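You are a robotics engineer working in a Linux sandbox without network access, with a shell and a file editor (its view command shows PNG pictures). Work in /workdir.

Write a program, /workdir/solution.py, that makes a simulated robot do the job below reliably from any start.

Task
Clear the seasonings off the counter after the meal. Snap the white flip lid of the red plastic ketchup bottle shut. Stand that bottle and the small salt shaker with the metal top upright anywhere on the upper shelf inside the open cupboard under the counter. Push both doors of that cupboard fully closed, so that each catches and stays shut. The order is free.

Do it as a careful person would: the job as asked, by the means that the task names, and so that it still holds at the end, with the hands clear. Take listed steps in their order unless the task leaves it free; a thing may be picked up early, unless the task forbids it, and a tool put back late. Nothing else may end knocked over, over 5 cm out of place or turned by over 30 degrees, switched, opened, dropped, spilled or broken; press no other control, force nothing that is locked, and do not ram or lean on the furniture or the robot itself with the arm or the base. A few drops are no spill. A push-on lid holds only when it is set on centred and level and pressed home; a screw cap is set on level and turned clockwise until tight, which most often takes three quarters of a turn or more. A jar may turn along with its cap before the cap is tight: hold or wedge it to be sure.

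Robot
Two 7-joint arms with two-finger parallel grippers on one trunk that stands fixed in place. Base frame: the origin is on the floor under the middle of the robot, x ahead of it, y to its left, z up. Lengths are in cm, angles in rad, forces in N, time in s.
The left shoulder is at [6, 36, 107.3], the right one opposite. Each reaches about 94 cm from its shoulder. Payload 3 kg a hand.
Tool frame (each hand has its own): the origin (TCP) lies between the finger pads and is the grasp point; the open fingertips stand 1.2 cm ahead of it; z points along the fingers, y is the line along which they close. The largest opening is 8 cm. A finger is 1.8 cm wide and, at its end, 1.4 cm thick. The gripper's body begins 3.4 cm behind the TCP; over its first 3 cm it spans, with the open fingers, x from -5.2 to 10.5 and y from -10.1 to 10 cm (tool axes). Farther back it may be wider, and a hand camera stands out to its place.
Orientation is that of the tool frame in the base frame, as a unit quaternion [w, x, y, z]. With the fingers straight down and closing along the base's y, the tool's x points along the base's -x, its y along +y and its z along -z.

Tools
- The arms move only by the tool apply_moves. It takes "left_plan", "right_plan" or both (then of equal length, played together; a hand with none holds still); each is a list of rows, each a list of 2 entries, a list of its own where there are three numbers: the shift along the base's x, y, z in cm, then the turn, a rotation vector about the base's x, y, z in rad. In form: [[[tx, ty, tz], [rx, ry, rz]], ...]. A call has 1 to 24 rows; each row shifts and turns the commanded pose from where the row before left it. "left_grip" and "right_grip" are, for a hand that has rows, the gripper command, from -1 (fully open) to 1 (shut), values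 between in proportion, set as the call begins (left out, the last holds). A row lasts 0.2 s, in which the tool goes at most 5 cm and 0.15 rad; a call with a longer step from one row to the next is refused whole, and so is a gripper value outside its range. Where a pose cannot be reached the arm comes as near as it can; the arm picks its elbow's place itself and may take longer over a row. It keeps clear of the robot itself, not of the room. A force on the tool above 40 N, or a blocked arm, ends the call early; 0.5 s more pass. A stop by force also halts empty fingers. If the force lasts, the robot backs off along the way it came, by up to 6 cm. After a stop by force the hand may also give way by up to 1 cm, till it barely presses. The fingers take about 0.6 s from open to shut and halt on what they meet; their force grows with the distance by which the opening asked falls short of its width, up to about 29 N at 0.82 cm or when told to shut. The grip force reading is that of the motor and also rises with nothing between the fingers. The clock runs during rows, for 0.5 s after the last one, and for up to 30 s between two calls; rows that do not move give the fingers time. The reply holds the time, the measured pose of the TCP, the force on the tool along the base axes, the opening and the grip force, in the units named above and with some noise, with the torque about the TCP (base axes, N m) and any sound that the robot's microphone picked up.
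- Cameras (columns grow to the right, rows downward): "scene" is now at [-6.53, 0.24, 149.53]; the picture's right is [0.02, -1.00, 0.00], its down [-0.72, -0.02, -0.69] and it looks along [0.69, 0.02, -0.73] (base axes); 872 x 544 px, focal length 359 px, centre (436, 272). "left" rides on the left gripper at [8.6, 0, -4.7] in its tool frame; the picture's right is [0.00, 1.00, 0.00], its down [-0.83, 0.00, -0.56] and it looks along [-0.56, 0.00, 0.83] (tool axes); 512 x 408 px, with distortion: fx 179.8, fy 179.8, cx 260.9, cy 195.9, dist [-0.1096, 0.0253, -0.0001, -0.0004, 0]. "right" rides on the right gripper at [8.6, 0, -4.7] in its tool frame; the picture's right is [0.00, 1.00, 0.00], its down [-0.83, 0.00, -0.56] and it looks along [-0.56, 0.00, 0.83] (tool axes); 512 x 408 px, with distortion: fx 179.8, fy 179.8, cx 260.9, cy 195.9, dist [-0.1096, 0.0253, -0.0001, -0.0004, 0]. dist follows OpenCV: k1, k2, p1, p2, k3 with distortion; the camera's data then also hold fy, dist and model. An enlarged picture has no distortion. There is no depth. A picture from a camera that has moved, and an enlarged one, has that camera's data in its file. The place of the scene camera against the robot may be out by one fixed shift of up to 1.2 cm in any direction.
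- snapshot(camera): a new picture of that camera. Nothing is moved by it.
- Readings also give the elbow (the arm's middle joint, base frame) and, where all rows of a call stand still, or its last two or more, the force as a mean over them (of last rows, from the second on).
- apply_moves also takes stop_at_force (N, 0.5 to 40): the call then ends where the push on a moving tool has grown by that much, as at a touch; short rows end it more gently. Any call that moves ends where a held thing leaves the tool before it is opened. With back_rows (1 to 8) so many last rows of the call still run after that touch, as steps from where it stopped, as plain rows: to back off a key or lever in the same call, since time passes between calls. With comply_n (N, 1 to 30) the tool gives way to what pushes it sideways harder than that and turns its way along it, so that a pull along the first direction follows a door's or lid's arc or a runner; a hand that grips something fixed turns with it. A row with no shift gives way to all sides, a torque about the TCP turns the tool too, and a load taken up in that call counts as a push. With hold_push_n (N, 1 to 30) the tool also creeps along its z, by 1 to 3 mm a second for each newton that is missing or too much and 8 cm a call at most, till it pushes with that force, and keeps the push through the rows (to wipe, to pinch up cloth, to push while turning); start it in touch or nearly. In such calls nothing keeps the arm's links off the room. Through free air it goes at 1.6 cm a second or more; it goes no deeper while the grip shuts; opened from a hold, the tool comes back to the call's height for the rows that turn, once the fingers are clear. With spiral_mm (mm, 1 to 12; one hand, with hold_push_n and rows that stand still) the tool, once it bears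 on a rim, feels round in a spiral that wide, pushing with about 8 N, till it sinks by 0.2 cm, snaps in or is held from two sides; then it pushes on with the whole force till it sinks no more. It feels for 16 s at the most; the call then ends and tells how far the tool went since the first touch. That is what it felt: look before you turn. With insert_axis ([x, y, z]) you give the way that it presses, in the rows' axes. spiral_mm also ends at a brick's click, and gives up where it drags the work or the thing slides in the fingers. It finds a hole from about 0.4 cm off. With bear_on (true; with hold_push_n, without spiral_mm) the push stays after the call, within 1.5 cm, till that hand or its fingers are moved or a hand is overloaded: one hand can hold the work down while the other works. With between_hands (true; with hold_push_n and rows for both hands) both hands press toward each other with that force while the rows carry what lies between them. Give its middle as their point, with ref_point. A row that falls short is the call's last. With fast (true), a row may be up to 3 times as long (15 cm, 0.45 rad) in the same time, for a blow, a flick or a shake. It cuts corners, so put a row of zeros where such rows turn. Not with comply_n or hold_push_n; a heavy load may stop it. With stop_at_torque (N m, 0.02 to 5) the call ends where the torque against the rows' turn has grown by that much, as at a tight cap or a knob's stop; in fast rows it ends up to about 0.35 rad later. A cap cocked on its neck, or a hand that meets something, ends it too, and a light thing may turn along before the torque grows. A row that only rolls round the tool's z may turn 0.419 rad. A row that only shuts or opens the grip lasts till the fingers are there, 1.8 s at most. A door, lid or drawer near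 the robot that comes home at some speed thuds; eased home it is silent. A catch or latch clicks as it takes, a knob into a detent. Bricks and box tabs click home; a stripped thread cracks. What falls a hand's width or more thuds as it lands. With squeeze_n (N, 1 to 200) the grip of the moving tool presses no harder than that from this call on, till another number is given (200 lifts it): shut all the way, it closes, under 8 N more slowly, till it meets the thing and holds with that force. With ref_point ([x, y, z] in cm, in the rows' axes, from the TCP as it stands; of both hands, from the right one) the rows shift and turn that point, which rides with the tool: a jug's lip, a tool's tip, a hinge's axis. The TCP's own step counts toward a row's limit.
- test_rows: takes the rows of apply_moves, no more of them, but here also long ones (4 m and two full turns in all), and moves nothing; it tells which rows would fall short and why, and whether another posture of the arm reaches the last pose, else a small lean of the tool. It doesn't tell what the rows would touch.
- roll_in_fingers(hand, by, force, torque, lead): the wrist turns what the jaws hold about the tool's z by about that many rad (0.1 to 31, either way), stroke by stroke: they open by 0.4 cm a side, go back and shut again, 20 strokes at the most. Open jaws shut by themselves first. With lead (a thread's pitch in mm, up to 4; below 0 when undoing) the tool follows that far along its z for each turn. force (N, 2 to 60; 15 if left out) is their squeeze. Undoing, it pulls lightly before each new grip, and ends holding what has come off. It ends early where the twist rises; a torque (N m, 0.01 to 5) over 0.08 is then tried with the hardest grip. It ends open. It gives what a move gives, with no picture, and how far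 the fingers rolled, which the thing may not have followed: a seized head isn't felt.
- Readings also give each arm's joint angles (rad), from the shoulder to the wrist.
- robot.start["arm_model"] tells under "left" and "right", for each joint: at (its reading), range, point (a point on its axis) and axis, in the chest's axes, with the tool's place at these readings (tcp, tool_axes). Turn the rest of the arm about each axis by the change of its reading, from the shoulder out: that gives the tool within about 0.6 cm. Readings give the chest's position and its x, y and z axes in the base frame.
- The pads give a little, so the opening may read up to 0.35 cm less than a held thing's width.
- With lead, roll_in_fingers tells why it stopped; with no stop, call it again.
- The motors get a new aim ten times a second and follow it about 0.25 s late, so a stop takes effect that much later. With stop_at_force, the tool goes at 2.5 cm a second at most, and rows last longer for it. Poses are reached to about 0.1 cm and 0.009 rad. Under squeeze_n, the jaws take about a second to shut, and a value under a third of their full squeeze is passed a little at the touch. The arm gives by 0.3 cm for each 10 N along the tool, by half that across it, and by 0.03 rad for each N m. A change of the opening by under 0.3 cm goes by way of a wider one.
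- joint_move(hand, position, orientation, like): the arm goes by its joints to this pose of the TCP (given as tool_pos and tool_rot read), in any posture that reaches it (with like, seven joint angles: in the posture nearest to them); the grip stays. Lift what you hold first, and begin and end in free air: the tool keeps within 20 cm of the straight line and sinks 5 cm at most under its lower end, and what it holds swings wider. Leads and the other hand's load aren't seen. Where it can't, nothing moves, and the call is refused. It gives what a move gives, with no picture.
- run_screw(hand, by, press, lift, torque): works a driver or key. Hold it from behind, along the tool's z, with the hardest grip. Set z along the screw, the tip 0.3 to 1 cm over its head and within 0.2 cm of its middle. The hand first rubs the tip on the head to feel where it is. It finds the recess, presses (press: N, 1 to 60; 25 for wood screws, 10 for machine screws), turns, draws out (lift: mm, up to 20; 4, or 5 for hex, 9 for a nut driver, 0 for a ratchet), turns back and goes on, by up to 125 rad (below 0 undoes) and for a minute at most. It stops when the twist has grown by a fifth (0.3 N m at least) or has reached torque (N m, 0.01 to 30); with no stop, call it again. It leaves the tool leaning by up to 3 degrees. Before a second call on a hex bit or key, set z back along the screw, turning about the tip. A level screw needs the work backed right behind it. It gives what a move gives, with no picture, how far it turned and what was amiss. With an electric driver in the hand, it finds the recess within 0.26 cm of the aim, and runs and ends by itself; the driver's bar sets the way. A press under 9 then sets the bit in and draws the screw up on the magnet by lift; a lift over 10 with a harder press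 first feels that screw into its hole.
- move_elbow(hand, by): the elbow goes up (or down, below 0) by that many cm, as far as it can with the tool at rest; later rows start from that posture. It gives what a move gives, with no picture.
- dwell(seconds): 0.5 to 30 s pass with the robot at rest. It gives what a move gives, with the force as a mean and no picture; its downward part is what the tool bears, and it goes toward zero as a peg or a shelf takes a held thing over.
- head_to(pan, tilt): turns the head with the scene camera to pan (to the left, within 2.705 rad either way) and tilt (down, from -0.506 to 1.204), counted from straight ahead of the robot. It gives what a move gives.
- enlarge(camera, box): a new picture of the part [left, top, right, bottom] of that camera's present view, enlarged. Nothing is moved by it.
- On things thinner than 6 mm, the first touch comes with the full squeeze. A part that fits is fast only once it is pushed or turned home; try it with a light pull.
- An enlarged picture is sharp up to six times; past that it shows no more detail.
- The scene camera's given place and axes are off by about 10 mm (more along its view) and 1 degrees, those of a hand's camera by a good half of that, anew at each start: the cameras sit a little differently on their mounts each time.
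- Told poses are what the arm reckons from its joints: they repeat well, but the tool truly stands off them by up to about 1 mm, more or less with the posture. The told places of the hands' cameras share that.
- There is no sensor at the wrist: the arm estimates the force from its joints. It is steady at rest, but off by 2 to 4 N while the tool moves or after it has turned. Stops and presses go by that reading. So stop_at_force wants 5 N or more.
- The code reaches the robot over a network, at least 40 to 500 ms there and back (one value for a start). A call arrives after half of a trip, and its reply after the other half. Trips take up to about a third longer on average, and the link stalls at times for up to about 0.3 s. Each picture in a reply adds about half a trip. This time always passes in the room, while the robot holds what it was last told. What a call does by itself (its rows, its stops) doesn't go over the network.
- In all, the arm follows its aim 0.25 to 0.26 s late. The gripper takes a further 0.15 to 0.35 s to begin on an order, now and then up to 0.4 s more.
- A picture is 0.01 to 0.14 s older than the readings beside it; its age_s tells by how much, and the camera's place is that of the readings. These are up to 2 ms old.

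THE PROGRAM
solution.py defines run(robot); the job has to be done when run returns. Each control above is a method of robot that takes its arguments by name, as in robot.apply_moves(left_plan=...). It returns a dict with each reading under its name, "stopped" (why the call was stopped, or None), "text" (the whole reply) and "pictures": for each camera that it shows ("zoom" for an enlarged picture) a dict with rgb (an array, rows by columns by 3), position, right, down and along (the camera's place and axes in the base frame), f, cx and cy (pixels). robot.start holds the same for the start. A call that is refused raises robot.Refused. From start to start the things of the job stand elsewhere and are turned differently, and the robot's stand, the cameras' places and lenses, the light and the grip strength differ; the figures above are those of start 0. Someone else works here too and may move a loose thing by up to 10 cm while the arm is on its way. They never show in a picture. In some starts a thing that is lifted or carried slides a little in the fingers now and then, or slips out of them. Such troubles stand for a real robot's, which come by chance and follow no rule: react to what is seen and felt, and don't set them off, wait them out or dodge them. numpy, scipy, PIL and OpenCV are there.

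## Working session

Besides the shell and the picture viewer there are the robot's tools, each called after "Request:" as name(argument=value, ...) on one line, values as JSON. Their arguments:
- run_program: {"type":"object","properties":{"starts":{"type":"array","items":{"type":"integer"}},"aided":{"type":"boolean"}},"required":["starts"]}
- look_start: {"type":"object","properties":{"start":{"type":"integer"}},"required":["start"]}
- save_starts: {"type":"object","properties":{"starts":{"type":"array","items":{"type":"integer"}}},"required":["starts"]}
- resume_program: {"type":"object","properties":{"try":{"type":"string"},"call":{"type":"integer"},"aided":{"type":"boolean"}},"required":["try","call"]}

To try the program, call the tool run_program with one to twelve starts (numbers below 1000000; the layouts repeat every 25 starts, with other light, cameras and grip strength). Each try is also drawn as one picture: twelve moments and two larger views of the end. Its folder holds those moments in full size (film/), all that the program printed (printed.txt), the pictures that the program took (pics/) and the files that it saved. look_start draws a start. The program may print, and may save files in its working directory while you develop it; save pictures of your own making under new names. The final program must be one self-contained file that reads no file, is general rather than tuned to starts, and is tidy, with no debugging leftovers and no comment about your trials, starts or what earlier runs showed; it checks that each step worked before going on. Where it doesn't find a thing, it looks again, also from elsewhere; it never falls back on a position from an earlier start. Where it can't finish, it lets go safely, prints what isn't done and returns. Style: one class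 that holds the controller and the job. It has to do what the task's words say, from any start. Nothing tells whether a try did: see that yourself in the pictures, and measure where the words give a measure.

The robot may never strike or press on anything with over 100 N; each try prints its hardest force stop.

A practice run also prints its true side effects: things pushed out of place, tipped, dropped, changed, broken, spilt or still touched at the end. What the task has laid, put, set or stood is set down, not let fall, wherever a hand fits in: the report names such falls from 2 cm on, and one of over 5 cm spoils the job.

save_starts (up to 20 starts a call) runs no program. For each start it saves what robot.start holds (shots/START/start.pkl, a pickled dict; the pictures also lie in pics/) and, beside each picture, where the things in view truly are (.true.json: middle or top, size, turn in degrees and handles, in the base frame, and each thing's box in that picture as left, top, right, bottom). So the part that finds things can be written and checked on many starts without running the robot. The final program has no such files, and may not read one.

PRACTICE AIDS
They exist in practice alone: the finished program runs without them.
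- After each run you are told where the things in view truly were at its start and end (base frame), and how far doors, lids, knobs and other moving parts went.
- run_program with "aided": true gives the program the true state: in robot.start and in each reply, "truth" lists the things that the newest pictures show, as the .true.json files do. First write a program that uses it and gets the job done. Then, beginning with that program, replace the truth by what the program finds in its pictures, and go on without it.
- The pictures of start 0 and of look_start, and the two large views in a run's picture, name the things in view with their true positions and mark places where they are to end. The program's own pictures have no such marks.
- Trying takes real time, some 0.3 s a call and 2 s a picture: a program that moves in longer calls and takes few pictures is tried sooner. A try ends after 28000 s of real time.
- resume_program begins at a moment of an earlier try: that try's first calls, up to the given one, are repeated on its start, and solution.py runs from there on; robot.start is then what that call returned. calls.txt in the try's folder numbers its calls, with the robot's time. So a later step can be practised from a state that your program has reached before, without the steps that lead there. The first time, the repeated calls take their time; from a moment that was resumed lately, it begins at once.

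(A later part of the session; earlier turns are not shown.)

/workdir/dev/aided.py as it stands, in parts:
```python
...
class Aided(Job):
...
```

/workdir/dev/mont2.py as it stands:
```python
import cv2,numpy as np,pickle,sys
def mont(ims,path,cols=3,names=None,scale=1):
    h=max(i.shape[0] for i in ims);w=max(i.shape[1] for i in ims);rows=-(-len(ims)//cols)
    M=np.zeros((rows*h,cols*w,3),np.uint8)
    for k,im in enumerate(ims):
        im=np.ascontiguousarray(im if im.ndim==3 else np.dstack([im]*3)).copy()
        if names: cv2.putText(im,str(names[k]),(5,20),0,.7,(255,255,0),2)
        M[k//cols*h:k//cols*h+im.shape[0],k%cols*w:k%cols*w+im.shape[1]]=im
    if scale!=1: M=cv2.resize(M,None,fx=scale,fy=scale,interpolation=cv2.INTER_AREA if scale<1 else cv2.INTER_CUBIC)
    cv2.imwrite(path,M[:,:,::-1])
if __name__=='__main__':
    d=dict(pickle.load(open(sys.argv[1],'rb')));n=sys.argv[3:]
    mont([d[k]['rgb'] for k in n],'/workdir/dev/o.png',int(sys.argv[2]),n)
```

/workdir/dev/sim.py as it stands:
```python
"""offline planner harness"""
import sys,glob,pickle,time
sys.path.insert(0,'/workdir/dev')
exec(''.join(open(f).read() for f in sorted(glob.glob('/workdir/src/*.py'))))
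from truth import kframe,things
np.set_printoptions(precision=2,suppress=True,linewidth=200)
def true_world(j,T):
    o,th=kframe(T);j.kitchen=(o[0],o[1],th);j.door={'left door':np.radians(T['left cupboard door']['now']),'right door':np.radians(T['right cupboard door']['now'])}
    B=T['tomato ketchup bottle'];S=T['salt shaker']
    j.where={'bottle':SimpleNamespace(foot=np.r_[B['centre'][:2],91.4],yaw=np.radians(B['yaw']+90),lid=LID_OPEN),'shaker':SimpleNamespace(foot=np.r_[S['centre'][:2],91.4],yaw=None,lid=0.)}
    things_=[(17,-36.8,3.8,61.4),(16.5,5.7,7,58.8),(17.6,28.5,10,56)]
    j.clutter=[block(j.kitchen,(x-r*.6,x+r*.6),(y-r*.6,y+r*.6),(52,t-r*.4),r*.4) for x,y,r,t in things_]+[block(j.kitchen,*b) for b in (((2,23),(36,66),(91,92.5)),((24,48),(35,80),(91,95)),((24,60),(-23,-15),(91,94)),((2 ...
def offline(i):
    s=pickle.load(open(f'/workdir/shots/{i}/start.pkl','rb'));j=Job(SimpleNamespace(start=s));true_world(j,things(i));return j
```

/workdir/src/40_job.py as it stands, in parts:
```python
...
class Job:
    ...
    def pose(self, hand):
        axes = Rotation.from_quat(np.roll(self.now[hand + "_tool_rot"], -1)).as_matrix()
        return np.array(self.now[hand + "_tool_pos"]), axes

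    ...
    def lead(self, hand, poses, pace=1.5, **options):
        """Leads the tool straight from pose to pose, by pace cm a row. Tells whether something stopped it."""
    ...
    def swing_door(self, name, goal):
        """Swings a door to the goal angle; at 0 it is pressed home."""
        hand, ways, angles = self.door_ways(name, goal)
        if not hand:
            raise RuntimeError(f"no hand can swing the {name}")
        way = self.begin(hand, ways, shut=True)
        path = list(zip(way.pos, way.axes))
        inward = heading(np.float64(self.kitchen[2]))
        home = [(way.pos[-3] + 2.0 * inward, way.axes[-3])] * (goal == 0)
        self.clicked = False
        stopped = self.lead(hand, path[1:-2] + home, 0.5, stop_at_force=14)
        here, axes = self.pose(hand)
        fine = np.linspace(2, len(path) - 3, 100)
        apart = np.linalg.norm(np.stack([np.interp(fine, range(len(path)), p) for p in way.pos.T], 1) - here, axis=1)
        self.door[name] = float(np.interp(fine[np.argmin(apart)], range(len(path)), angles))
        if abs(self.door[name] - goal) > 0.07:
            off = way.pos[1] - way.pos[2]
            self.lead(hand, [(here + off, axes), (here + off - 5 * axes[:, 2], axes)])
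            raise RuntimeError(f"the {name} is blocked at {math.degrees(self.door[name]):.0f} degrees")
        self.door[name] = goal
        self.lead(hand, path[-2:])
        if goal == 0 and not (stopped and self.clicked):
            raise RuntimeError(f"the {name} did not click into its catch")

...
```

```bash
cd /workdir; sed -i 's/home = \[(way.pos\[-3\] + 2.0 \* inward, way.axes\[-3\])\] \* (goal == 0)/home = [] if goal else [(way.pos[-3] + 2.0 * inward, way.axes[-3])]/' src/40_job.py; cut -c1-210 runs/010_start0/log.txt | sed -n '6,70p' | awk 'NR%1==0' | cut -c1-200 | head -48
```

```text
  10.4 joint r p[84.96, 1.43, 117.81] gap 0.0 F[3.9, -0.1, 0.5]   | b[80.8, 6.3, 101.2] tilt 0 s[71.5, 33.0, 95.8] tilt 0 [100.0, 20.0, 90.0]
  11.9 apply r p[84.98, 1.56, 113.8] gap 0.0 F[4.7, -1.7, 0.0]   | b[80.8, 6.3, 101.2] tilt 0 s[71.5, 33.0, 95.8] tilt 0 [100.0, 20.0, 90.0]
  15.9 apply r p[81.47, 5.34, 114.22] gap 0.0 F[5.2, -1.9, -0.8]   | b[80.8, 6.3, 101.2] tilt 0 s[71.5, 33.0, 95.8] tilt 0 [19.4, 20.0, 90.0]
  19.8 apply r p[80.27, 6.16, 113.35] gap 0.0 F[1.0, 1.3, 12.1] click  | b[80.8, 6.3, 101.2] tilt 0 s[71.5, 33.0, 95.8] tilt 0 [-0.0, 20.0, 90.0]
  21.2 apply r p[80.31, 6.19, 117.45] gap 0.0 F[-0.2, 0.9, -2.9]   | b[80.8, 6.3, 101.2] tilt 0 s[71.5, 33.0, 95.8] tilt 0 [-0.0, 20.0, 90.0]
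== stow ()
  30.2 joint r p[74.96, -27.76, 134.89] gap 0.0 F[-2.1, -0.7, 0.0]   | b[80.8, 6.3, 101.2] tilt 0 s[71.5, 33.0, 95.8] tilt 0 [-0.0, 20.0, 90.0]
  31.9 joint r p[47.33, -53.43, 146.19] gap 0.0 F[-2.2, 2.2, 2.1]   | b[80.8, 6.3, 101.2] tilt 0 s[71.5, 33.0, 95.8] tilt 0 [-0.0, 20.0, 90.0]
  34.1 joint l p[48.01, 70.31, 136.63] gap 8.0 F[-0.1, -0.2, 0.7]   | b[80.8, 6.3, 101.2] tilt 0 s[71.5, 33.0, 95.8] tilt 0 [-0.0, 20.0, 90.0]
  36.2 joint l p[67.15, 53.06, 113.55] gap 8.0 F[-0.6, 0.8, -3.4]   | b[80.8, 6.3, 101.2] tilt 0 s[71.5, 33.0, 95.8] tilt 0 [-0.0, 20.0, 90.0]
  38.1 joint l p[71.39, 27.7, 103.95] gap 8.0 F[1.7, 1.0, -0.4]   | b[80.8, 6.3, 101.2] tilt 0 s[71.5, 33.0, 95.8] tilt 0 [-0.0, 20.0, 90.0]
  40.0 apply l p[71.4, 32.94, 98.04] gap 8.0 F[1.7, 0.0, -0.9]   | b[80.8, 6.3, 101.2] tilt 0 s[71.5, 33.0, 95.8] tilt 0 [-0.0, 20.0, 90.0]
  41.6 apply l p[71.43, 32.93, 98.08] gap 3.56 F[2.8, 0.9, -2.5]   | b[80.8, 6.3, 101.2] tilt 0 s[71.4, 33.0, 95.8] tilt 0 [-0.0, 20.0, 90.0]
  43.0 apply l p[71.47, 33.02, 101.91] gap 3.56 F[1.1, 0.6, -2.6]   | b[80.8, 6.3, 101.2] tilt 0 s[71.5, 33.1, 99.7] tilt 0 [-0.0, 20.0, 90.0]
  44.7 joint l p[66.8, 36.41, 105.15] gap 3.56 F[1.8, 2.6, -2.4]   | b[80.8, 6.3, 101.2] tilt 0 s[66.8, 36.4, 102.9] tilt 1 [-0.0, 20.0, 90.0]
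  47.4 joint l p[49.05, -15.8, 118.07] gap 3.56 F[0.9, 1.6, -2.0]   | b[80.8, 6.3, 101.2] tilt 0 s[49.1, -15.8, 115.8] tilt 1 [-0.0, 20.0, 90.0]
  49.5 joint l p[47.76, -0.55, 85.76] gap 3.56 F[1.6, 2.4, -2.1]   | b[80.8, 6.3, 101.2] tilt 0 s[47.8, -0.5, 83.5] tilt 1 [-0.0, 20.0, 90.0]
  51.7 joint l p[61.58, 7.7, 71.1] gap 3.56 F[2.0, 2.4, -3.7]   | b[80.8, 6.3, 101.2] tilt 0 s[61.6, 7.8, 68.8] tilt 1 [-0.0, 20.0, 90.0]
  53.2 joint l p[69.76, 4.31, 62.4] gap 3.55 F[0.7, 1.9, -4.7]   | b[80.8, 6.3, 101.2] tilt 0 s[69.8, 4.3, 60.1] tilt 0 [-0.0, 20.0, 90.0]
  55.9 apply l p[79.17, 7.78, 61.45] gap 3.56 F[2.1, 2.7, -1.2]   | b[80.8, 6.3, 101.2] tilt 0 s[79.2, 7.8, 59.1] tilt 0 [-0.0, 20.0, 90.0]
  59.2 apply l p[79.14, 7.87, 59.01] gap 3.56 F[-2.1, -0.6, -2.6]  stopped in row 13 (left hand): the force on the tool changed by as muc | b[80.8, 6.3, 101.2] tilt 0 s[79.2, 7.9, 56.7] tilt 0 [-0.0, 
  61.4 apply l p[79.18, 7.97, 59.02] gap 7.95 F[1.3, -0.5, -2.1]   | b[80.8, 6.3, 101.2] tilt 0 s[79.2, 7.9, 56.7] tilt 0 [-0.0, 20.0, 90.0]
  63.2 apply l p[74.21, 5.96, 64.84] gap 7.95 F[-1.4, -0.1, -1.7]   | b[80.8, 6.3, 101.2] tilt 0 s[79.2, 7.9, 56.7] tilt 0 [-0.0, 20.0, 90.0]
  68.8 joint l p[72.37, 4.4, 64.92] gap 7.95 F[-0.9, 0.5, -0.9]   | b[80.8, 6.3, 101.2] tilt 0 s[79.2, 7.9, 56.7] tilt 0 [-0.0, 20.0, 90.0]
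  70.5 joint l p[40.34, 8.99, 59.54] gap 7.95 F[-3.6, -0.2, 1.1]   | b[80.8, 6.3, 101.2] tilt 0 s[79.2, 7.9, 56.7] tilt 0 [-0.0, 20.0, 90.0]
  72.2 joint l p[33.91, 20.2, 76.57] gap 7.95 F[-2.5, -2.8, 0.3]   | b[80.8, 6.3, 101.2] tilt 0 s[79.2, 7.9, 56.7] tilt 0 [-0.0, 20.0, 90.0]
  74.0 joint l p[24.78, 25.71, 97.78] gap 7.95 F[-3.4, -3.4, -1.4]   | b[80.8, 6.3, 101.2] tilt 0 s[79.2, 7.9, 56.7] tilt 0 [-0.0, 20.0, 90.0]
  75.8 joint l p[44.14, 51.71, 110.88] gap 7.95 F[-4.4, -3.6, 1.4]   | b[80.8, 6.3, 101.2] tilt 0 s[79.2, 7.9, 56.7] tilt 0 [-0.0, 20.0, 90.0]
  78.4 joint l p[22.33, 77.86, 146.18] gap 7.95 F[-4.5, -6.9, 2.2]   | b[80.8, 6.3, 101.2] tilt 0 s[79.2, 7.9, 56.7] tilt 0 [-0.0, 20.0, 90.0]
  81.1 apply r p[47.38, -53.49, 146.23] gap 7.96 F[-3.4, 1.0, 0.5]   | b[80.8, 6.3, 101.2] tilt 0 s[79.2, 7.9, 56.7] tilt 0 [-0.0, 20.0, 90.0]
  83.9 joint r p[67.29, -58.78, 132.51] gap 7.96 F[-4.3, 1.4, -1.1]   | b[80.8, 6.3, 101.2] tilt 0 s[79.2, 7.9, 56.7] tilt 0 [-0.0, 20.0, 90.0]
  86.0 joint r p[82.61, -34.39, 122.87] gap 7.96 F[-7.5, 1.6, -1.3]   | b[80.8, 6.3, 101.2] tilt 0 s[79.2, 7.9, 56.7] tilt 0 [-0.0, 20.0, 90.0]
  88.6 joint r p[76.2, -1.56, 114.55] gap 7.96 F[-8.2, 3.0, -1.4]   | b[80.8, 6.3, 101.2] tilt 0 s[79.2, 7.9, 56.7] tilt 0 [-0.0, 20.0, 90.0]
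  89.8 joint r p[72.9, 4.82, 110.07] gap 7.96 F[-11.2, 2.4, -0.3]   | b[80.8, 6.3, 101.2] tilt 0 s[79.2, 7.9, 56.7] tilt 0 [-0.0, 20.0, 90.0]
  91.9 apply r p[80.78, 6.33, 110.03] gap 7.96 F[-9.2, 4.5, -0.6]   | b[80.8, 6.3, 101.2] tilt 0 s[79.2, 7.9, 56.7] tilt 0 [-0.0, 20.0, 90.0]
  94.3 apply r p[80.81, 6.4, 109.94] gap 3.9 F[-8.8, 3.4, -0.8]   | b[80.8, 6.4, 101.2] tilt 0 s[79.2, 7.9, 56.7] tilt 0 [-0.0, 20.0, 90.0]
  95.9 apply r p[80.84, 6.25, 113.99] gap 3.9 F[-9.2, 3.9, -2.8]   | b[80.8, 6.2, 105.2] tilt 0 s[79.2, 7.9, 56.7] tilt 0 [-0.0, 20.0, 90.0]
  98.5 joint r p[73.65, -0.14, 117.3] gap 3.9 F[-9.9, 2.8, -1.6]   | b[73.5, 0.7, 108.6] tilt 5 s[79.2, 7.9, 56.7] tilt 0 [-0.0, 20.0, 90.0]
 100.4 joint r p[48.16, 10.85, 113.15] gap 3.9 F[-10.5, 3.1, -2.9]   | b[48.0, 10.9, 104.4] tilt 1 s[79.2, 7.9, 56.7] tilt 0 [-0.0, 20.0, 90.0]
 102.8 joint r p[58.8, -2.81, 78.77] gap 3.9 F[-8.6, 4.0, -3.9]   | b[58.8, -2.8, 70.0] tilt 0 s[79.2, 7.9, 56.7] tilt 0 [-0.0, 20.0, 90.0]
 104.1 joint r p[70.92, -8.04, 74.38] gap 3.9 F[-9.9, 5.0, -3.9]   | b[70.8, -8.1, 65.6] tilt 0 s[79.2, 7.9, 56.7] tilt 0 [-0.0, 20.0, 90.0]
 106.1 apply r p[80.91, -7.75, 73.35] gap 3.9 F[-10.9, 4.0, -3.1]   | b[80.8, -7.8, 64.6] tilt 0 s[79.2, 7.9, 56.7] tilt 0 [-0.0, 20.0, 90.0]
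 109.5 apply r p[80.98, -7.7, 70.85] gap 3.9 F[1.3, 0.2, -1.1]  stopped in row 14 (right hand): the force on the tool changed by as mu | b[80.9, -7.7, 62.0] tilt 0 s[79.2, 7.9, 56.7] tilt 0 [-0.0, 20.
 110.7 apply r p[80.91, -7.71, 70.83] gap 8.0 F[1.7, -0.3, -0.4]   | b[80.9, -7.7, 62.0] tilt 0 s[79.2, 7.9, 56.7] tilt 0 [-0.0, 20.0, 90.0]
 112.5 apply r p[73.07, -7.93, 70.85] gap 8.0 F[1.1, 0.5, 1.1]   | b[80.9, -7.7, 62.0] tilt 0 s[79.2, 7.9, 56.7] tilt 0 [-0.0, 20.0, 90.0]
== shut_door ('right door',)
 115.4 apply r p[73.04, -7.9, 70.85] gap 0.0 F[0.5, 0.8, 1.1]   | b[80.9, -7.7, 62.0] tilt 0 s[79.2, 7.9, 56.7] tilt 0 [-0.0, 20.0, 90.0]
 117.3 joint r p[61.06, -1.9, 84.45] gap 0.0 F[4.1, -0.3, -0.6]   | b[80.9, -7.7, 62.0] tilt 0 s[79.2, 7.9, 56.7] tilt 0 [-0.0, 20.0, 90.0]
```

Request:
run_program(starts=[1,2,3,4,5,6], aided=true)

```text
start 1: the program ran to its end; ended at 291 s after 120 calls; force stops 0; side effects: none; picture: runs/011_start1/film.png
truly, at the start (base frame, cm): tomato ketchup bottle flip lid middle [72.6, 33.8, 113.0], turned to 100.0 degrees (shut 0.0, open 150.0); tomato ketchup bottle middle [74.7, 32.0, 101.2], turned 48.0 degrees; salt shaker middle [82.9, 24.9, 95.8], turned -16.0 degrees; left cupboard door middle [38.0, 24.7, 51.3], turned to 20.0 degrees (shut 0.0, open 108.0); right cupboard door middle [75.3, -35.0, 51.3], turned to 90.0 degrees (shut 0.0, open 108.0)
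truly, at the end (base frame, cm): tomato ketchup bottle flip lid middle [83.3, 2.2, 72.3], turned to -0.0 degrees (shut 0.0, open 150.0); tomato ketchup bottle middle [83.3, 2.3, 62.0], turned -26.0 degrees; left cupboard door middle [44.3, 29.5, 51.3], turned to -0.0 degrees (shut 0.0, open 108.0); right cupboard door middle [76.6, -2.8, 51.3], turned to -0.0 degrees (shut 0.0, open 108.0)
truly, parts that move: tomato ketchup bottle flip lid turns from 0 (shut) to 150 (open) degrees: 100 at the start, -0 to 100 on the way, -0 at the end; left cupboard door turns from 0 (shut) to 108 (open) degrees: 20 at the start, -0 to 49.3 on the way, -0 at the end; right cupboard door turns from 0 (shut) to 108 (open) degrees: 90 at the start, -0 to 90 on the way, -0 at the end; kitchen scale tare button slides from 0 (shut) to 2 (open) mm: -0 at the start, -0 to -0 on the way, -0 at the end; dial turns from 0 (shut) to 355 (open) degrees: 0 at the start, 0 to 0 on the way, 0 at the end

start 2: the program ran to its end; ended at 246 s after 93 calls; force stops 0; side effects: none; picture: runs/011_start2/film.png
truly, at the start (base frame, cm): tomato ketchup bottle flip lid middle [80.0, -17.0, 113.0], turned to 100.0 degrees (shut 0.0, open 150.0); tomato ketchup bottle middle [81.9, -19.0, 101.2], turned 43.0 degrees; salt shaker middle [73.0, -24.8, 95.8], turned -146.0 degrees; left cupboard door middle [54.3, 10.5, 51.3], turned to 20.0 degrees (shut 0.0, open 108.0); right cupboard door middle [38.5, -58.0, 51.3], turned to 90.0 degrees (shut 0.0, open 108.0)
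truly, at the end (base frame, cm): tomato ketchup bottle flip lid middle [71.4, -31.0, 72.3], turned to -0.0 degrees (shut 0.0, open 150.0); tomato ketchup bottle middle [71.3, -31.0, 62.0], turned 37.0 degrees; salt shaker middle [69.4, -44.5, 56.7], turned 156.0 degrees; left cupboard door middle [62.2, 9.5, 51.3], turned to -0.0 degrees (shut 0.0, open 108.0); right cupboard door middle [62.2, -36.1, 51.3], turned to -0.0 degrees (shut 0.0, open 108.0)
truly, parts that move: tomato ketchup bottle flip lid turns from 0 (shut) to 150 (open) degrees: 100 at the start, -0 to 100 on the way, -0 at the end; left cupboard door turns from 0 (shut) to 108 (open) degrees: 20 at the start, -0 to 20 on the way, -0 at the end; right cupboard door turns from 0 (shut) to 108 (open) degrees: 90 at the start, -0 to 90 on the way, -0 at the end; kitchen scale tare button slides from 0 (shut) to 2 (open) mm: -0 at the start, -0 to -0 on the way, -0 at the end

start 3: the program ran to its end; ended at 223 s after 88 calls; force stops 0; side effects: none; picture: runs/011_start3/film.png
truly, at the start (base frame, cm): tomato ketchup bottle flip lid middle [89.8, 12.9, 113.0], turned to 100.0 degrees (shut 0.0, open 150.0); tomato ketchup bottle middle [87.1, 13.6, 101.2], turned -104.0 degrees; top cupboard shelf top [96.0, 21.7, 52.3], turned -90.0 degrees; salt shaker middle [96.6, 20.2, 95.8], turned -144.0 degrees; left cupboard door middle [59.4, 45.5, 51.3], turned to 20.0 degrees (shut 0.0, open 108.0); right cupboard door middle [43.5, -23.0, 51.3], turned to 90.0 degrees (shut 0.0, open 108.0)
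truly, at the end (base frame, cm): tomato ketchup bottle middle [75.8, -6.3, 62.0], turned -122.0 degrees; top cupboard shelf top [96.0, 21.7, 52.3], turned -90.0 degrees; salt shaker middle [74.2, 15.6, 56.7], turned -86.0 degrees; left cupboard door middle [67.2, 44.5, 51.3], turned to -0.0 degrees (shut 0.0, open 108.0); right cupboard door middle [67.2, -1.1, 51.3], turned to -0.0 degrees (shut 0.0, open 108.0)
truly, parts that move: tomato ketchup bottle flip lid turns from 0 (shut) to 150 (open) degrees: 100 at the start, -0 to 100 on the way, -0 at the end; left cupboard door turns from 0 (shut) to 108 (open) degrees: 20 at the start, -0 to 20 on the way, -0 at the end; right cupboard door turns from 0 (shut) to 108 (open) degrees: 90 at the start, -0 to 90 on the way, -0 at the end; dial turns from 0 (shut) to 355 (open) degrees: 0 at the start, 0 to 0 on the way, 0 at the end

start 4: the program ran to its end; ended at 66 s after 31 calls; force stops 0; side effects: salt tipped; picture: runs/011_start4/film.png
truly, at the start (base frame, cm): tomato ketchup bottle flip lid middle [83.2, 49.0, 113.0], turned to 100.0 degrees (shut 0.0, open 150.0); tomato ketchup bottle middle [85.8, 48.4, 101.2], turned 78.0 degrees; salt shaker middle [76.8, 42.9, 95.8], turned 116.0 degrees; left cupboard door middle [45.1, 31.8, 51.3], turned to 20.0 degrees (shut 0.0, open 108.0); right cupboard door middle [82.4, -27.9, 51.3], turned to 90.0 degrees (shut 0.0, open 108.0)
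truly, at the end (base frame, cm): tomato ketchup bottle flip lid middle [85.9, 48.4, 111.4], turned to -0.0 degrees (shut 0.0, open 150.0); tomato ketchup bottle middle [85.8, 48.4, 101.2], turned 78.0 degrees; top cupboard shelf top [87.9, 40.8, 52.3], turned -45.0 degrees; salt shaker middle [72.6, 8.8, 93.2], turned 137.0 degrees; left cupboard door middle [35.2, 29.2, 51.3], turned to 45.8 degrees (shut 0.0, open 108.0); right cupboard door middle [82.4, -27.9, 51.3], turned to 90.0 degrees (shut 0.0, open 108.0)
truly, parts that move: tomato ketchup bottle flip lid turns from 0 (shut) to 150 (open) degrees: 100 at the start, -0 to 100 on the way, -0 at the end; left cupboard door turns from 0 (shut) to 108 (open) degrees: 20 at the start, 20 to 45.8 on the way, 45.8 at the end; right cupboard door turns from 0 (shut) to 108 (open) degrees: 90 at the start, 90 to 90 on the way, 90 at the end; kitchen scale tare button slides from 0 (shut) to 2 (open) mm: -0 at the start, -0 to -0 on the way, -0 at the end; dial turns from 0 (shut) to 355 (open) degrees: 0 at the start, 0 to 0 on the way, 0 at the end
TROUBLE 64 stow the shaker is not in the fingers (opening 0.0 cm)

start 5: the program ran to its end; ended at 244 s after 99 calls; force stops 0; side effects: none; picture: runs/011_start5/film.png
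truly, at the start (base frame, cm): tomato ketchup bottle flip lid middle [59.1, -0.9, 113.0], turned to 100.0 degrees (shut 0.0, open 150.0); tomato ketchup bottle middle [61.4, -2.4, 101.2], turned 57.0 degrees; salt shaker middle [81.3, -10.9, 95.8], turned -7.0 degrees; left cupboard door middle [54.3, 10.5, 51.3], turned to 20.0 degrees (shut 0.0, open 108.0); right cupboard door middle [38.5, -58.0, 51.3], turned to 90.0 degrees (shut 0.0, open 108.0)
truly, at the end (base frame, cm): tomato ketchup bottle flip lid middle [71.3, -33.6, 72.3], turned to -0.0 degrees (shut 0.0, open 150.0); tomato ketchup bottle middle [71.4, -33.6, 62.0], turned -89.0 degrees; salt shaker middle [69.1, -44.4, 56.7], turned -102.0 degrees; left cupboard door middle [62.2, 9.5, 51.3], turned to -0.0 degrees (shut 0.0, open 108.0); right cupboard door middle [62.2, -36.1, 51.3], turned to -0.0 degrees (shut 0.0, open 108.0)
truly, parts that move: tomato ketchup bottle flip lid turns from 0 (shut) to 150 (open) degrees: 100 at the start, -0 to 100 on the way, -0 at the end; left cupboard door turns from 0 (shut) to 108 (open) degrees: 20 at the start, -0 to 20 on the way, -0 at the end; right cupboard door turns from 0 (shut) to 108 (open) degrees: 90 at the start, -0 to 90 on the way, -0 at the end; kitchen scale tare button slides from 0 (shut) to 2 (open) mm: -0 at the start, -0 to -0 on the way, -0 at the end

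start 6: the program ran to its end; ended at 214 s after 93 calls; force stops 0; side effects: none; picture: runs/011_start6/film.png
truly, at the start (base frame, cm): tomato ketchup bottle flip lid middle [85.0, 6.7, 113.0], turned to 100.0 degrees (shut 0.0, open 150.0); tomato ketchup bottle middle [83.7, 9.1, 101.2], turned -151.0 degrees; top cupboard shelf top [96.0, 11.7, 52.3], turned -90.0 degrees; salt shaker middle [83.6, 23.3, 95.8], turned 56.0 degrees; left cupboard door middle [59.4, 35.5, 51.3], turned to 20.0 degrees (shut 0.0, open 108.0); right cupboard door middle [43.5, -33.0, 51.3], turned to 90.0 degrees (shut 0.0, open 108.0)
truly, at the end (base frame, cm): top cupboard shelf top [96.0, 11.7, 52.3], turned -90.0 degrees; salt shaker middle [73.9, 5.9, 56.7], turned 101.0 degrees; left cupboard door middle [67.2, 34.5, 51.3], turned to -0.0 degrees (shut 0.0, open 108.0); right cupboard door middle [67.2, -11.1, 51.3], turned to -0.0 degrees (shut 0.0, open 108.0)
truly, parts that move: tomato ketchup bottle flip lid turns from 0 (shut) to 150 (open) degrees: 100 at the start, -0 to 100 on the way, -0 at the end; left cupboard door turns from 0 (shut) to 108 (open) degrees: 20 at the start, -0 to 20 on the way, -0 at the end; right cupboard door turns from 0 (shut) to 108 (open) degrees: 90 at the start, -0 to 90 on the way, -0 at the end; kitchen scale tare button slides from 0 (shut) to 2 (open) mm: -0 at the start, -0 to -0 on the way, -0 at the end; top drawer slides from 0 (shut) to 475 (open) mm: 0 at the start, 0 to 0 on the way, 0 at the end
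```

```bash
cd /workdir; tail -12 runs/011_start4/log.txt | cut -c1-330; for i in 1 2 3 5 6; do echo $i; grep -h "click\|stopped" runs/011_start$i/log.txt | cut -c1-90; done
```

```text
  44.3 apply l p[38.55, 7.58, 90.67] gap 0.0 F[-1.3, -1.2, -1.0]   | b[85.8, 48.4, 101.2] tilt 0 s[76.8, 42.9, 95.8] tilt 0 [-0.0, 45.8, 90.0]
  49.0 apply l p[38.55, 7.56, 90.7] gap 7.99 F[-1.0, -1.5, -0.8]   | b[85.8, 48.4, 101.2] tilt 0 s[76.8, 42.9, 95.8] tilt 0 [-0.0, 45.8, 90.0]
  51.1 joint l p[47.0, 6.35, 91.52] gap 7.99 F[-3.1, -1.0, 0.3]   | b[85.8, 48.4, 101.2] tilt 0 s[76.8, 42.9, 95.8] tilt 0 [-0.0, 45.8, 90.0]
  52.9 joint l p[55.46, 6.45, 93.63] gap 7.99 F[-5.6, -1.6, 1.7]   | b[85.8, 48.4, 101.2] tilt 0 s[76.8, 42.9, 95.8] tilt 0 [-0.0, 45.8, 90.0]
  54.8 joint l p[63.02, 7.29, 98.06] gap 7.99 F[-6.9, -3.0, 1.6]   | b[85.8, 48.4, 101.2] tilt 0 s[76.8, 42.9, 95.8] tilt 0 [-0.0, 45.8, 90.0]
  57.3 joint l p[72.77, 38.43, 103.27] gap 7.99 F[-5.8, -3.1, 2.7]   | b[85.8, 48.4, 101.2] tilt 0 s[76.8, 42.9, 95.8] tilt 0 [-0.0, 45.8, 90.0]
  59.2 apply l p[76.86, 42.88, 97.97] gap 7.99 F[-5.6, -2.9, 2.4]   | b[85.8, 48.4, 101.2] tilt 0 s[76.8, 42.9, 95.8] tilt 0 [-0.0, 45.8, 90.0]
  60.7 apply l p[76.79, 42.88, 97.95] gap 3.54 F[-5.4, -2.9, 2.2]   | b[85.8, 48.4, 101.2] tilt 0 s[76.8, 42.9, 95.8] tilt 0 [-0.0, 45.8, 90.0]
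  62.3 apply l p[76.88, 42.87, 101.99] gap 3.54 F[-5.7, -2.8, 1.0]   | b[85.8, 48.4, 101.2] tilt 0 s[76.8, 42.9, 99.9] tilt 0 [-0.0, 45.8, 90.0]
  64.4 joint l p[63.78, -12.42, 113.29] gap 0.0 F[-5.5, -1.5, 2.7]   | b[85.8, 48.4, 101.2] tilt 0 s[72.6, 8.8, 93.2] tilt 94 [-0.0, 45.8, 90.0]
TROUBLE the shaker is not in the fingers (opening 0.0 cm)
  66.3 dwell r p[36.78, -42.27, 157.79] gap 7.99 F[1.3, 2.6, 3.1]   | b[85.8, 48.4, 101.2] tilt 0 s[72.6, 8.8, 93.2] tilt 94 [-0.0, 45.8, 90.0]
1
  20.6 apply l p[74.85, 31.78, 113.38] gap 0.0 F[0.1, 1.8, 14.9] click  | b[74.7, 32.0, 10
  79.7 apply l p[75.26, 7.94, 59.02] gap 3.5 F[0.1, 0.4, 2.2]  stopped in row 12 (left han
 112.3 apply l p[61.47, 14.03, 110.07] gap 3.9 F[-2.0, 0.9, -1.2]  stopped in row 13 (left
 157.3 apply r p[83.53, 2.21, 70.88] gap 3.9 F[3.3, -1.1, 0.6]  stopped in row 13 (right h
 228.4 apply r p[66.26, 3.93, 69.51] gap 0.0 F[-0.3, -2.0, 2.5] click stopped in row 21 (r
 280.9 apply l p[46.4, 23.85, 75.41] gap 0.0 F[0.3, -1.5, -1.9] click stopped in row 17 (l
2
  22.1 apply r p[81.96, -19.24, 113.41] gap 0.0 F[3.8, -1.2, 12.0] click  | b[81.9, -19.0,
  69.1 apply r p[69.51, -44.56, 58.94] gap 3.51 F[-0.4, -1.1, 0.2]  stopped in row 13 (rig
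 130.9 apply r p[71.38, -31.06, 70.94] gap 3.9 F[0.7, 0.7, 1.8]  stopped in row 12 (right 
 207.3 apply r p[59.63, -29.71, 66.42] gap 0.0 F[-0.5, -0.3, -1.2] click stopped in row 16
 236.5 apply r p[59.66, 1.82, 73.02] gap 0.0 F[-0.9, -0.6, 1.3] click stopped in row 19 (r
3
  20.6 apply l p[86.5, 13.77, 113.4] gap 0.0 F[0.3, -0.8, 12.5] click  | b[87.1, 13.6, 101
  73.5 apply l p[76.02, -6.23, 71.01] gap 3.89 F[1.7, -0.6, -0.6]  stopped in row 12 (left
 127.5 apply l p[74.14, 15.6, 59.55] gap 3.28 F[0.2, 0.7, 0.5]  stopped in row 10 (left ha
 193.7 apply l p[64.92, 5.86, 62.53] gap 0.0 F[-0.4, 0.6, 1.7] click stopped in row 16 (le
 211.2 apply l p[64.98, 37.38, 57.0] gap 0.0 F[-1.7, 0.4, 1.0] click stopped in row 17 (le
5
  22.1 apply r p[61.59, -2.66, 113.44] gap 0.0 F[0.2, -0.2, 2.0] click stopped in row 16 (
  70.7 apply r p[69.14, -44.5, 58.99] gap 3.52 F[-1.0, 0.3, 0.5]  stopped in row 13 (right
 130.9 apply r p[71.49, -33.57, 71.0] gap 3.93 F[0.7, 0.0, 0.5]  stopped in row 12 (right 
 202.3 apply r p[59.63, -27.81, 66.23] gap 0.0 F[-0.3, -0.6, 0.3] click stopped in row 20 
 231.3 apply r p[59.61, 5.01, 71.37] gap 0.0 F[-0.5, -0.3, 0.4] click stopped in row 15 (r
6
  18.4 apply r p[83.17, 9.1, 113.37] gap 0.0 F[1.2, 1.2, 12.3] click  | b[83.7, 9.1, 101.2
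  58.0 apply l p[73.97, 5.9, 58.94] gap 3.52 F[1.8, -0.2, 2.3]  stopped in row 13 (left ha
 109.9 apply r p[76.11, -7.08, 70.95] gap 3.87 F[-1.2, -0.9, -2.0]  stopped in row 13 (rig
 177.8 apply r p[64.76, -2.68, 67.79] gap 0.0 F[0.6, -1.3, 0.7] click stopped in row 19 (r
 206.0 apply l p[64.61, 25.6, 72.21] gap 0.0 F[-1.8, -0.4, -0.3] click stopped in row 19 (
```

```bash
cd /workdir; tail -8 runs/011_start4/calls.txt | cut -c1-300; cat > solution.py <<'EOF'
exec(open('/workdir/dev/aided.py').read())
def run(robot):
    j=Aided(robot);j.log=sys.stdout;h='left'
    p,R=j.pose(h)
    for k in range(14):
        j.lead(h,[(p+np.array([-13,-55,11])*(k+1)/14,R)],1.)
        if j.gap(h)<1: break
EOF
```

```text
24 57.4 s snapshot
25 59.2 s apply_moves
26 60.7 s apply_moves
27 62.3 s apply_moves
28 64.4 s joint_move
29 64.5 s snapshot
30 64.6 s snapshot
31 66.3 s dwell
```

Request:
resume_program(try="011_start4", call=27, aided=true)

```text
start 4: the program ran to its end; ended at 72 s after 5 calls; force stops 0; side effects: none; picture: runs/012_start4/film.png
truly, at the start (base frame, cm): tomato ketchup bottle flip lid middle [83.2, 49.0, 113.0], turned to 100.0 degrees (shut 0.0, open 150.0); tomato ketchup bottle middle [85.8, 48.4, 101.2], turned 78.0 degrees; salt shaker middle [76.8, 42.9, 95.8], turned 116.0 degrees; left cupboard door middle [45.1, 31.8, 51.3], turned to 20.0 degrees (shut 0.0, open 108.0); right cupboard door middle [82.4, -27.9, 51.3], turned to 90.0 degrees (shut 0.0, open 108.0)
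truly, at the end (base frame, cm): tomato ketchup bottle flip lid middle [85.9, 48.4, 111.4], turned to -0.0 degrees (shut 0.0, open 150.0); tomato ketchup bottle middle [85.8, 48.4, 101.2], turned 78.0 degrees; salt shaker middle [72.8, 26.1, 95.8], turned 117.0 degrees; left cupboard door middle [35.2, 29.2, 51.3], turned to 45.8 degrees (shut 0.0, open 108.0); right cupboard door middle [82.4, -27.9, 51.3], turned to 90.0 degrees (shut 0.0, open 108.0); skimmer middle [109.6, 34.0, 92.3], turned 46.0 degrees; kitchen scale tare button middle [59.7, 63.2, 93.3], slid to -0.0 (shut 0.0, open 0.2); raw chicken nugget middle [115.1, 18.2, 93.3], turned 139.0 degrees
truly, parts that move: tomato ketchup bottle flip lid turns from 0 (shut) to 150 (open) degrees: 100 at the start, -0 to 100 on the way, -0 at the end; left cupboard door turns from 0 (shut) to 108 (open) degrees: 20 at the start, 20 to 45.8 on the way, 45.8 at the end; right cupboard door turns from 0 (shut) to 108 (open) degrees: 90 at the start, 90 to 90 on the way, 90 at the end; kitchen scale tare button slides from 0 (shut) to 2 (open) mm: -0 at the start, -0 to -0 on the way, -0 at the end; dial turns from 0 (shut) to 355 (open) degrees: 0 at the start, 0 to 0 on the way, 0 at the end
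  64.6 apply l p[75.87, 38.96, 102.85] gap 3.54 F[-6.0, -1.7, 0.8]   | b[85.8, 48.4, 101.2] tilt 0 s[75.9, 38.9, 100.7] tilt 0 [-0.0, 45.8, 90.0]
  66.2 apply l p[75.03, 35.04, 103.59] gap 3.54 F[-4.2, -0.8, 2.3]   | b[85.8, 48.4, 101.2] tilt 0 s[75.0, 35.0, 101.4] tilt 0 [-0.0, 45.8, 90.0]
  67.9 apply l p[74.09, 31.08, 104.32] gap 3.54 F[-4.2, -1.2, 1.6]   | b[85.8, 48.4, 101.2] tilt 0 s[74.1, 31.1, 102.2] tilt 1 [-0.0, 45.8, 90.0]
  69.5 apply l p[73.09, 27.11, 105.12] gap 3.54 F[-5.9, -1.4, 1.2]   | b[85.8, 48.4, 101.2] tilt 0 s[73.1, 27.1, 103.0] tilt 0 [-0.0, 45.8, 90.0]
  71.5 apply l p[72.25, 23.28, 105.93] gap 0.0 F[-4.7, -1.6, 3.0]  stopped in row 5 (left hand): the held thing left the tool; the comman | b[85.8, 48.4, 101.2] tilt 0 s[72.8, 26.1, 95.8] tilt 0 [-0.0, 45.8, 90.0]
```

```bash
cd /workdir; python3 - <<'EOF'
import cv2,pickle,sys
sys.path.insert(0,'dev')
from mont2 import mont
ims=[];n=[]
for i in (1,7,16,19,21):
    s=pickle.load(open(f'shots/{i}/start.pkl','rb'))
    for c in ('left','right','scene'):
        a=s['pictures'][c]['rgb']
        if c=='scene': a=cv2.resize(a,(654,408),interpolation=cv2.INTER_AREA)
        ims.append(a);n.append(f'{i}{c}')
import numpy as np
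M=np.vstack([np.hstack(ims[k:k+3]) for k in range(0,15,3)])
cv2.imwrite('dev/o.png',cv2.resize(M,None,fx=.8,fy=.8,interpolation=cv2.INTER_AREA)[:,:,::-1])
EOF
```

```text
(no output)
```

View /workdir/dev/o.png

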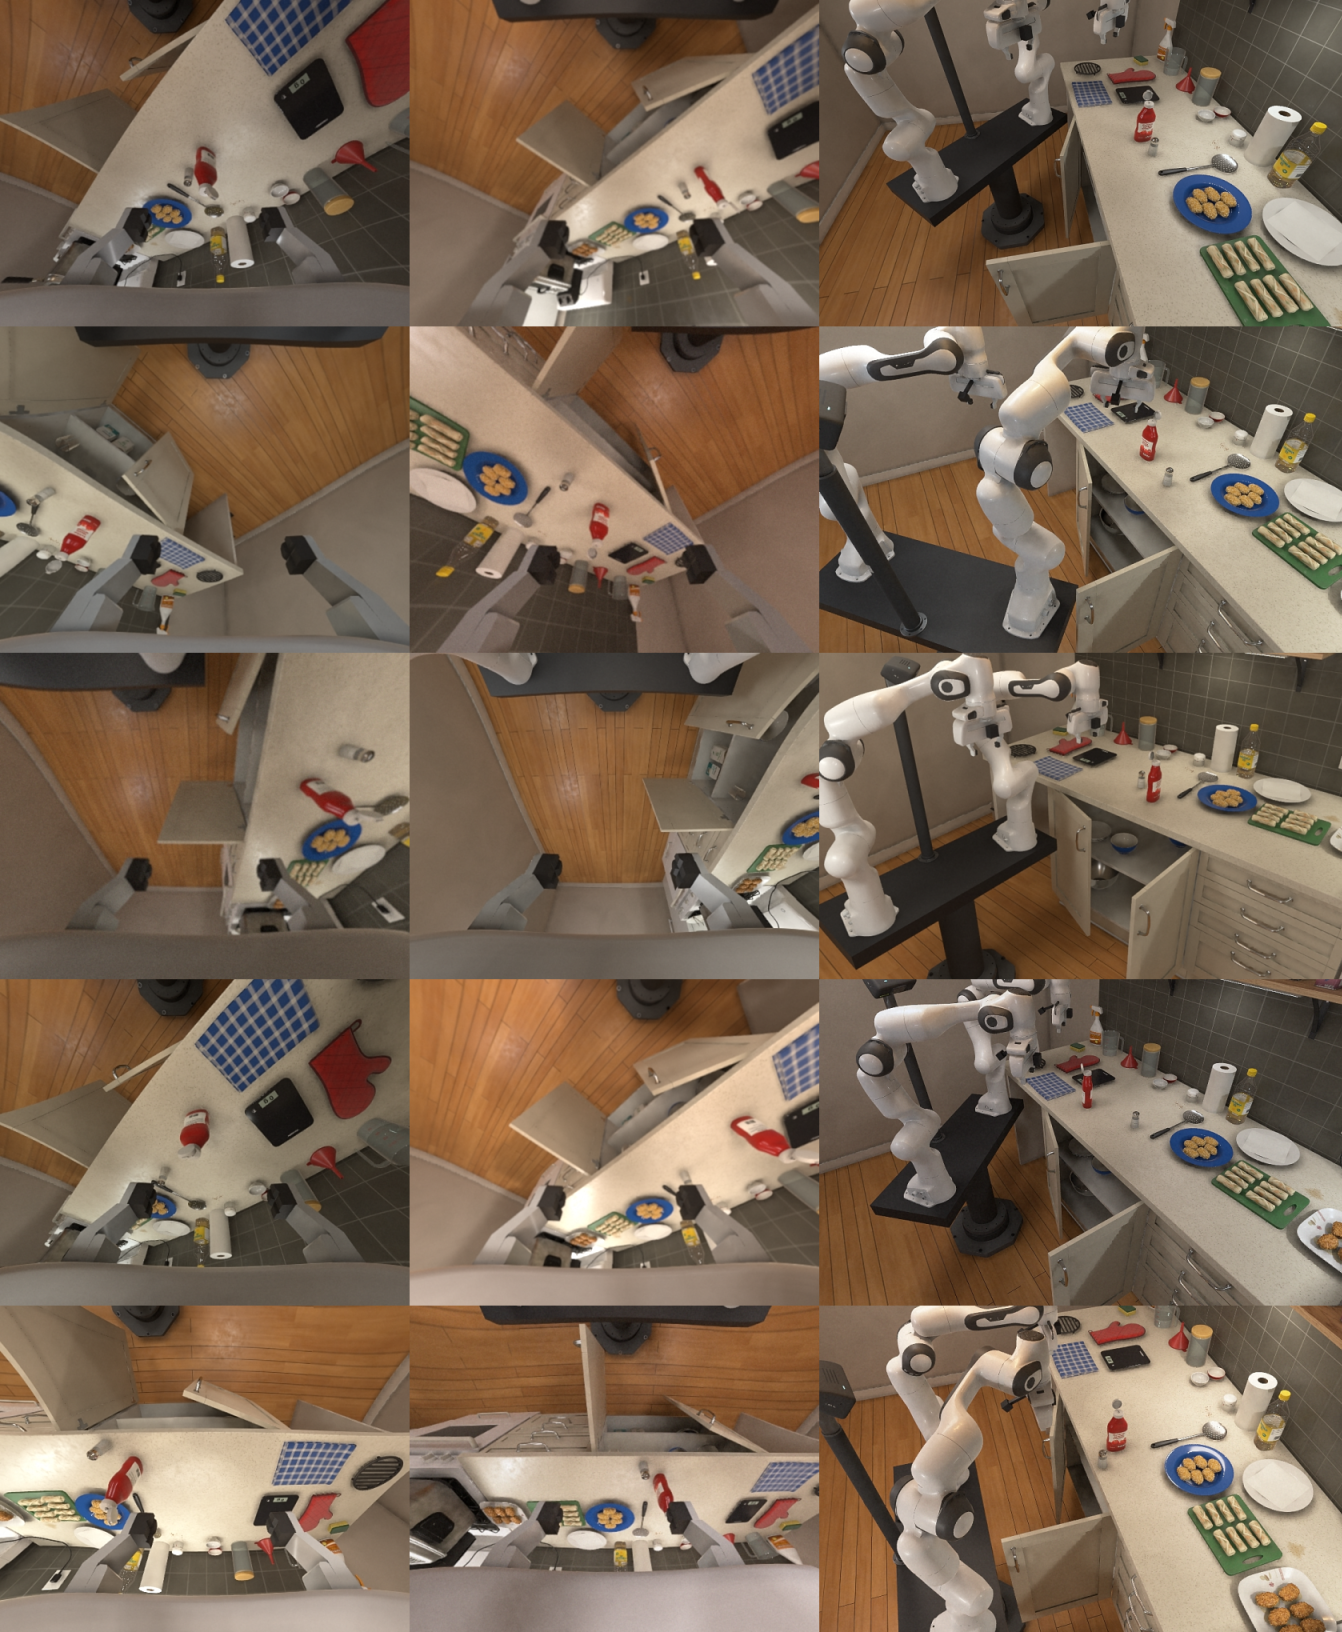

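```bash
cd /workdir; python3 - <<'EOF'
import cv2,pickle,sys
sys.path.insert(0,'dev')
from mont2 import mont
d=pickle.load(open('runs/005_start10/survey.pkl','rb'));print([(k,p['rgb'].shape[:2],round(p['f'])) for k,p in d])
d=[(k,p) for k,p in d if p['rgb'].shape[1]==512][-12:]
mont([p['rgb'] for k,p in d],'dev/o.png',4,[k for k,p in d],.7)
EOF
```

```text
[('side', (410, 512), 554), ('front', (410, 512), 554), ('back', (410, 512), 554), ('shut', (410, 512), 1139), ('shutown', (408, 512), 180), ('shutside', (410, 512), 1139), ('arm', (408, 512), 180), ('plat', (408, 512), 180), ('b_edge', (410, 512), 489), ('b_face', (410, 512), 489), ('lid_edge', (410, 512), 908), ('salt', (410, 512), 752)]
```

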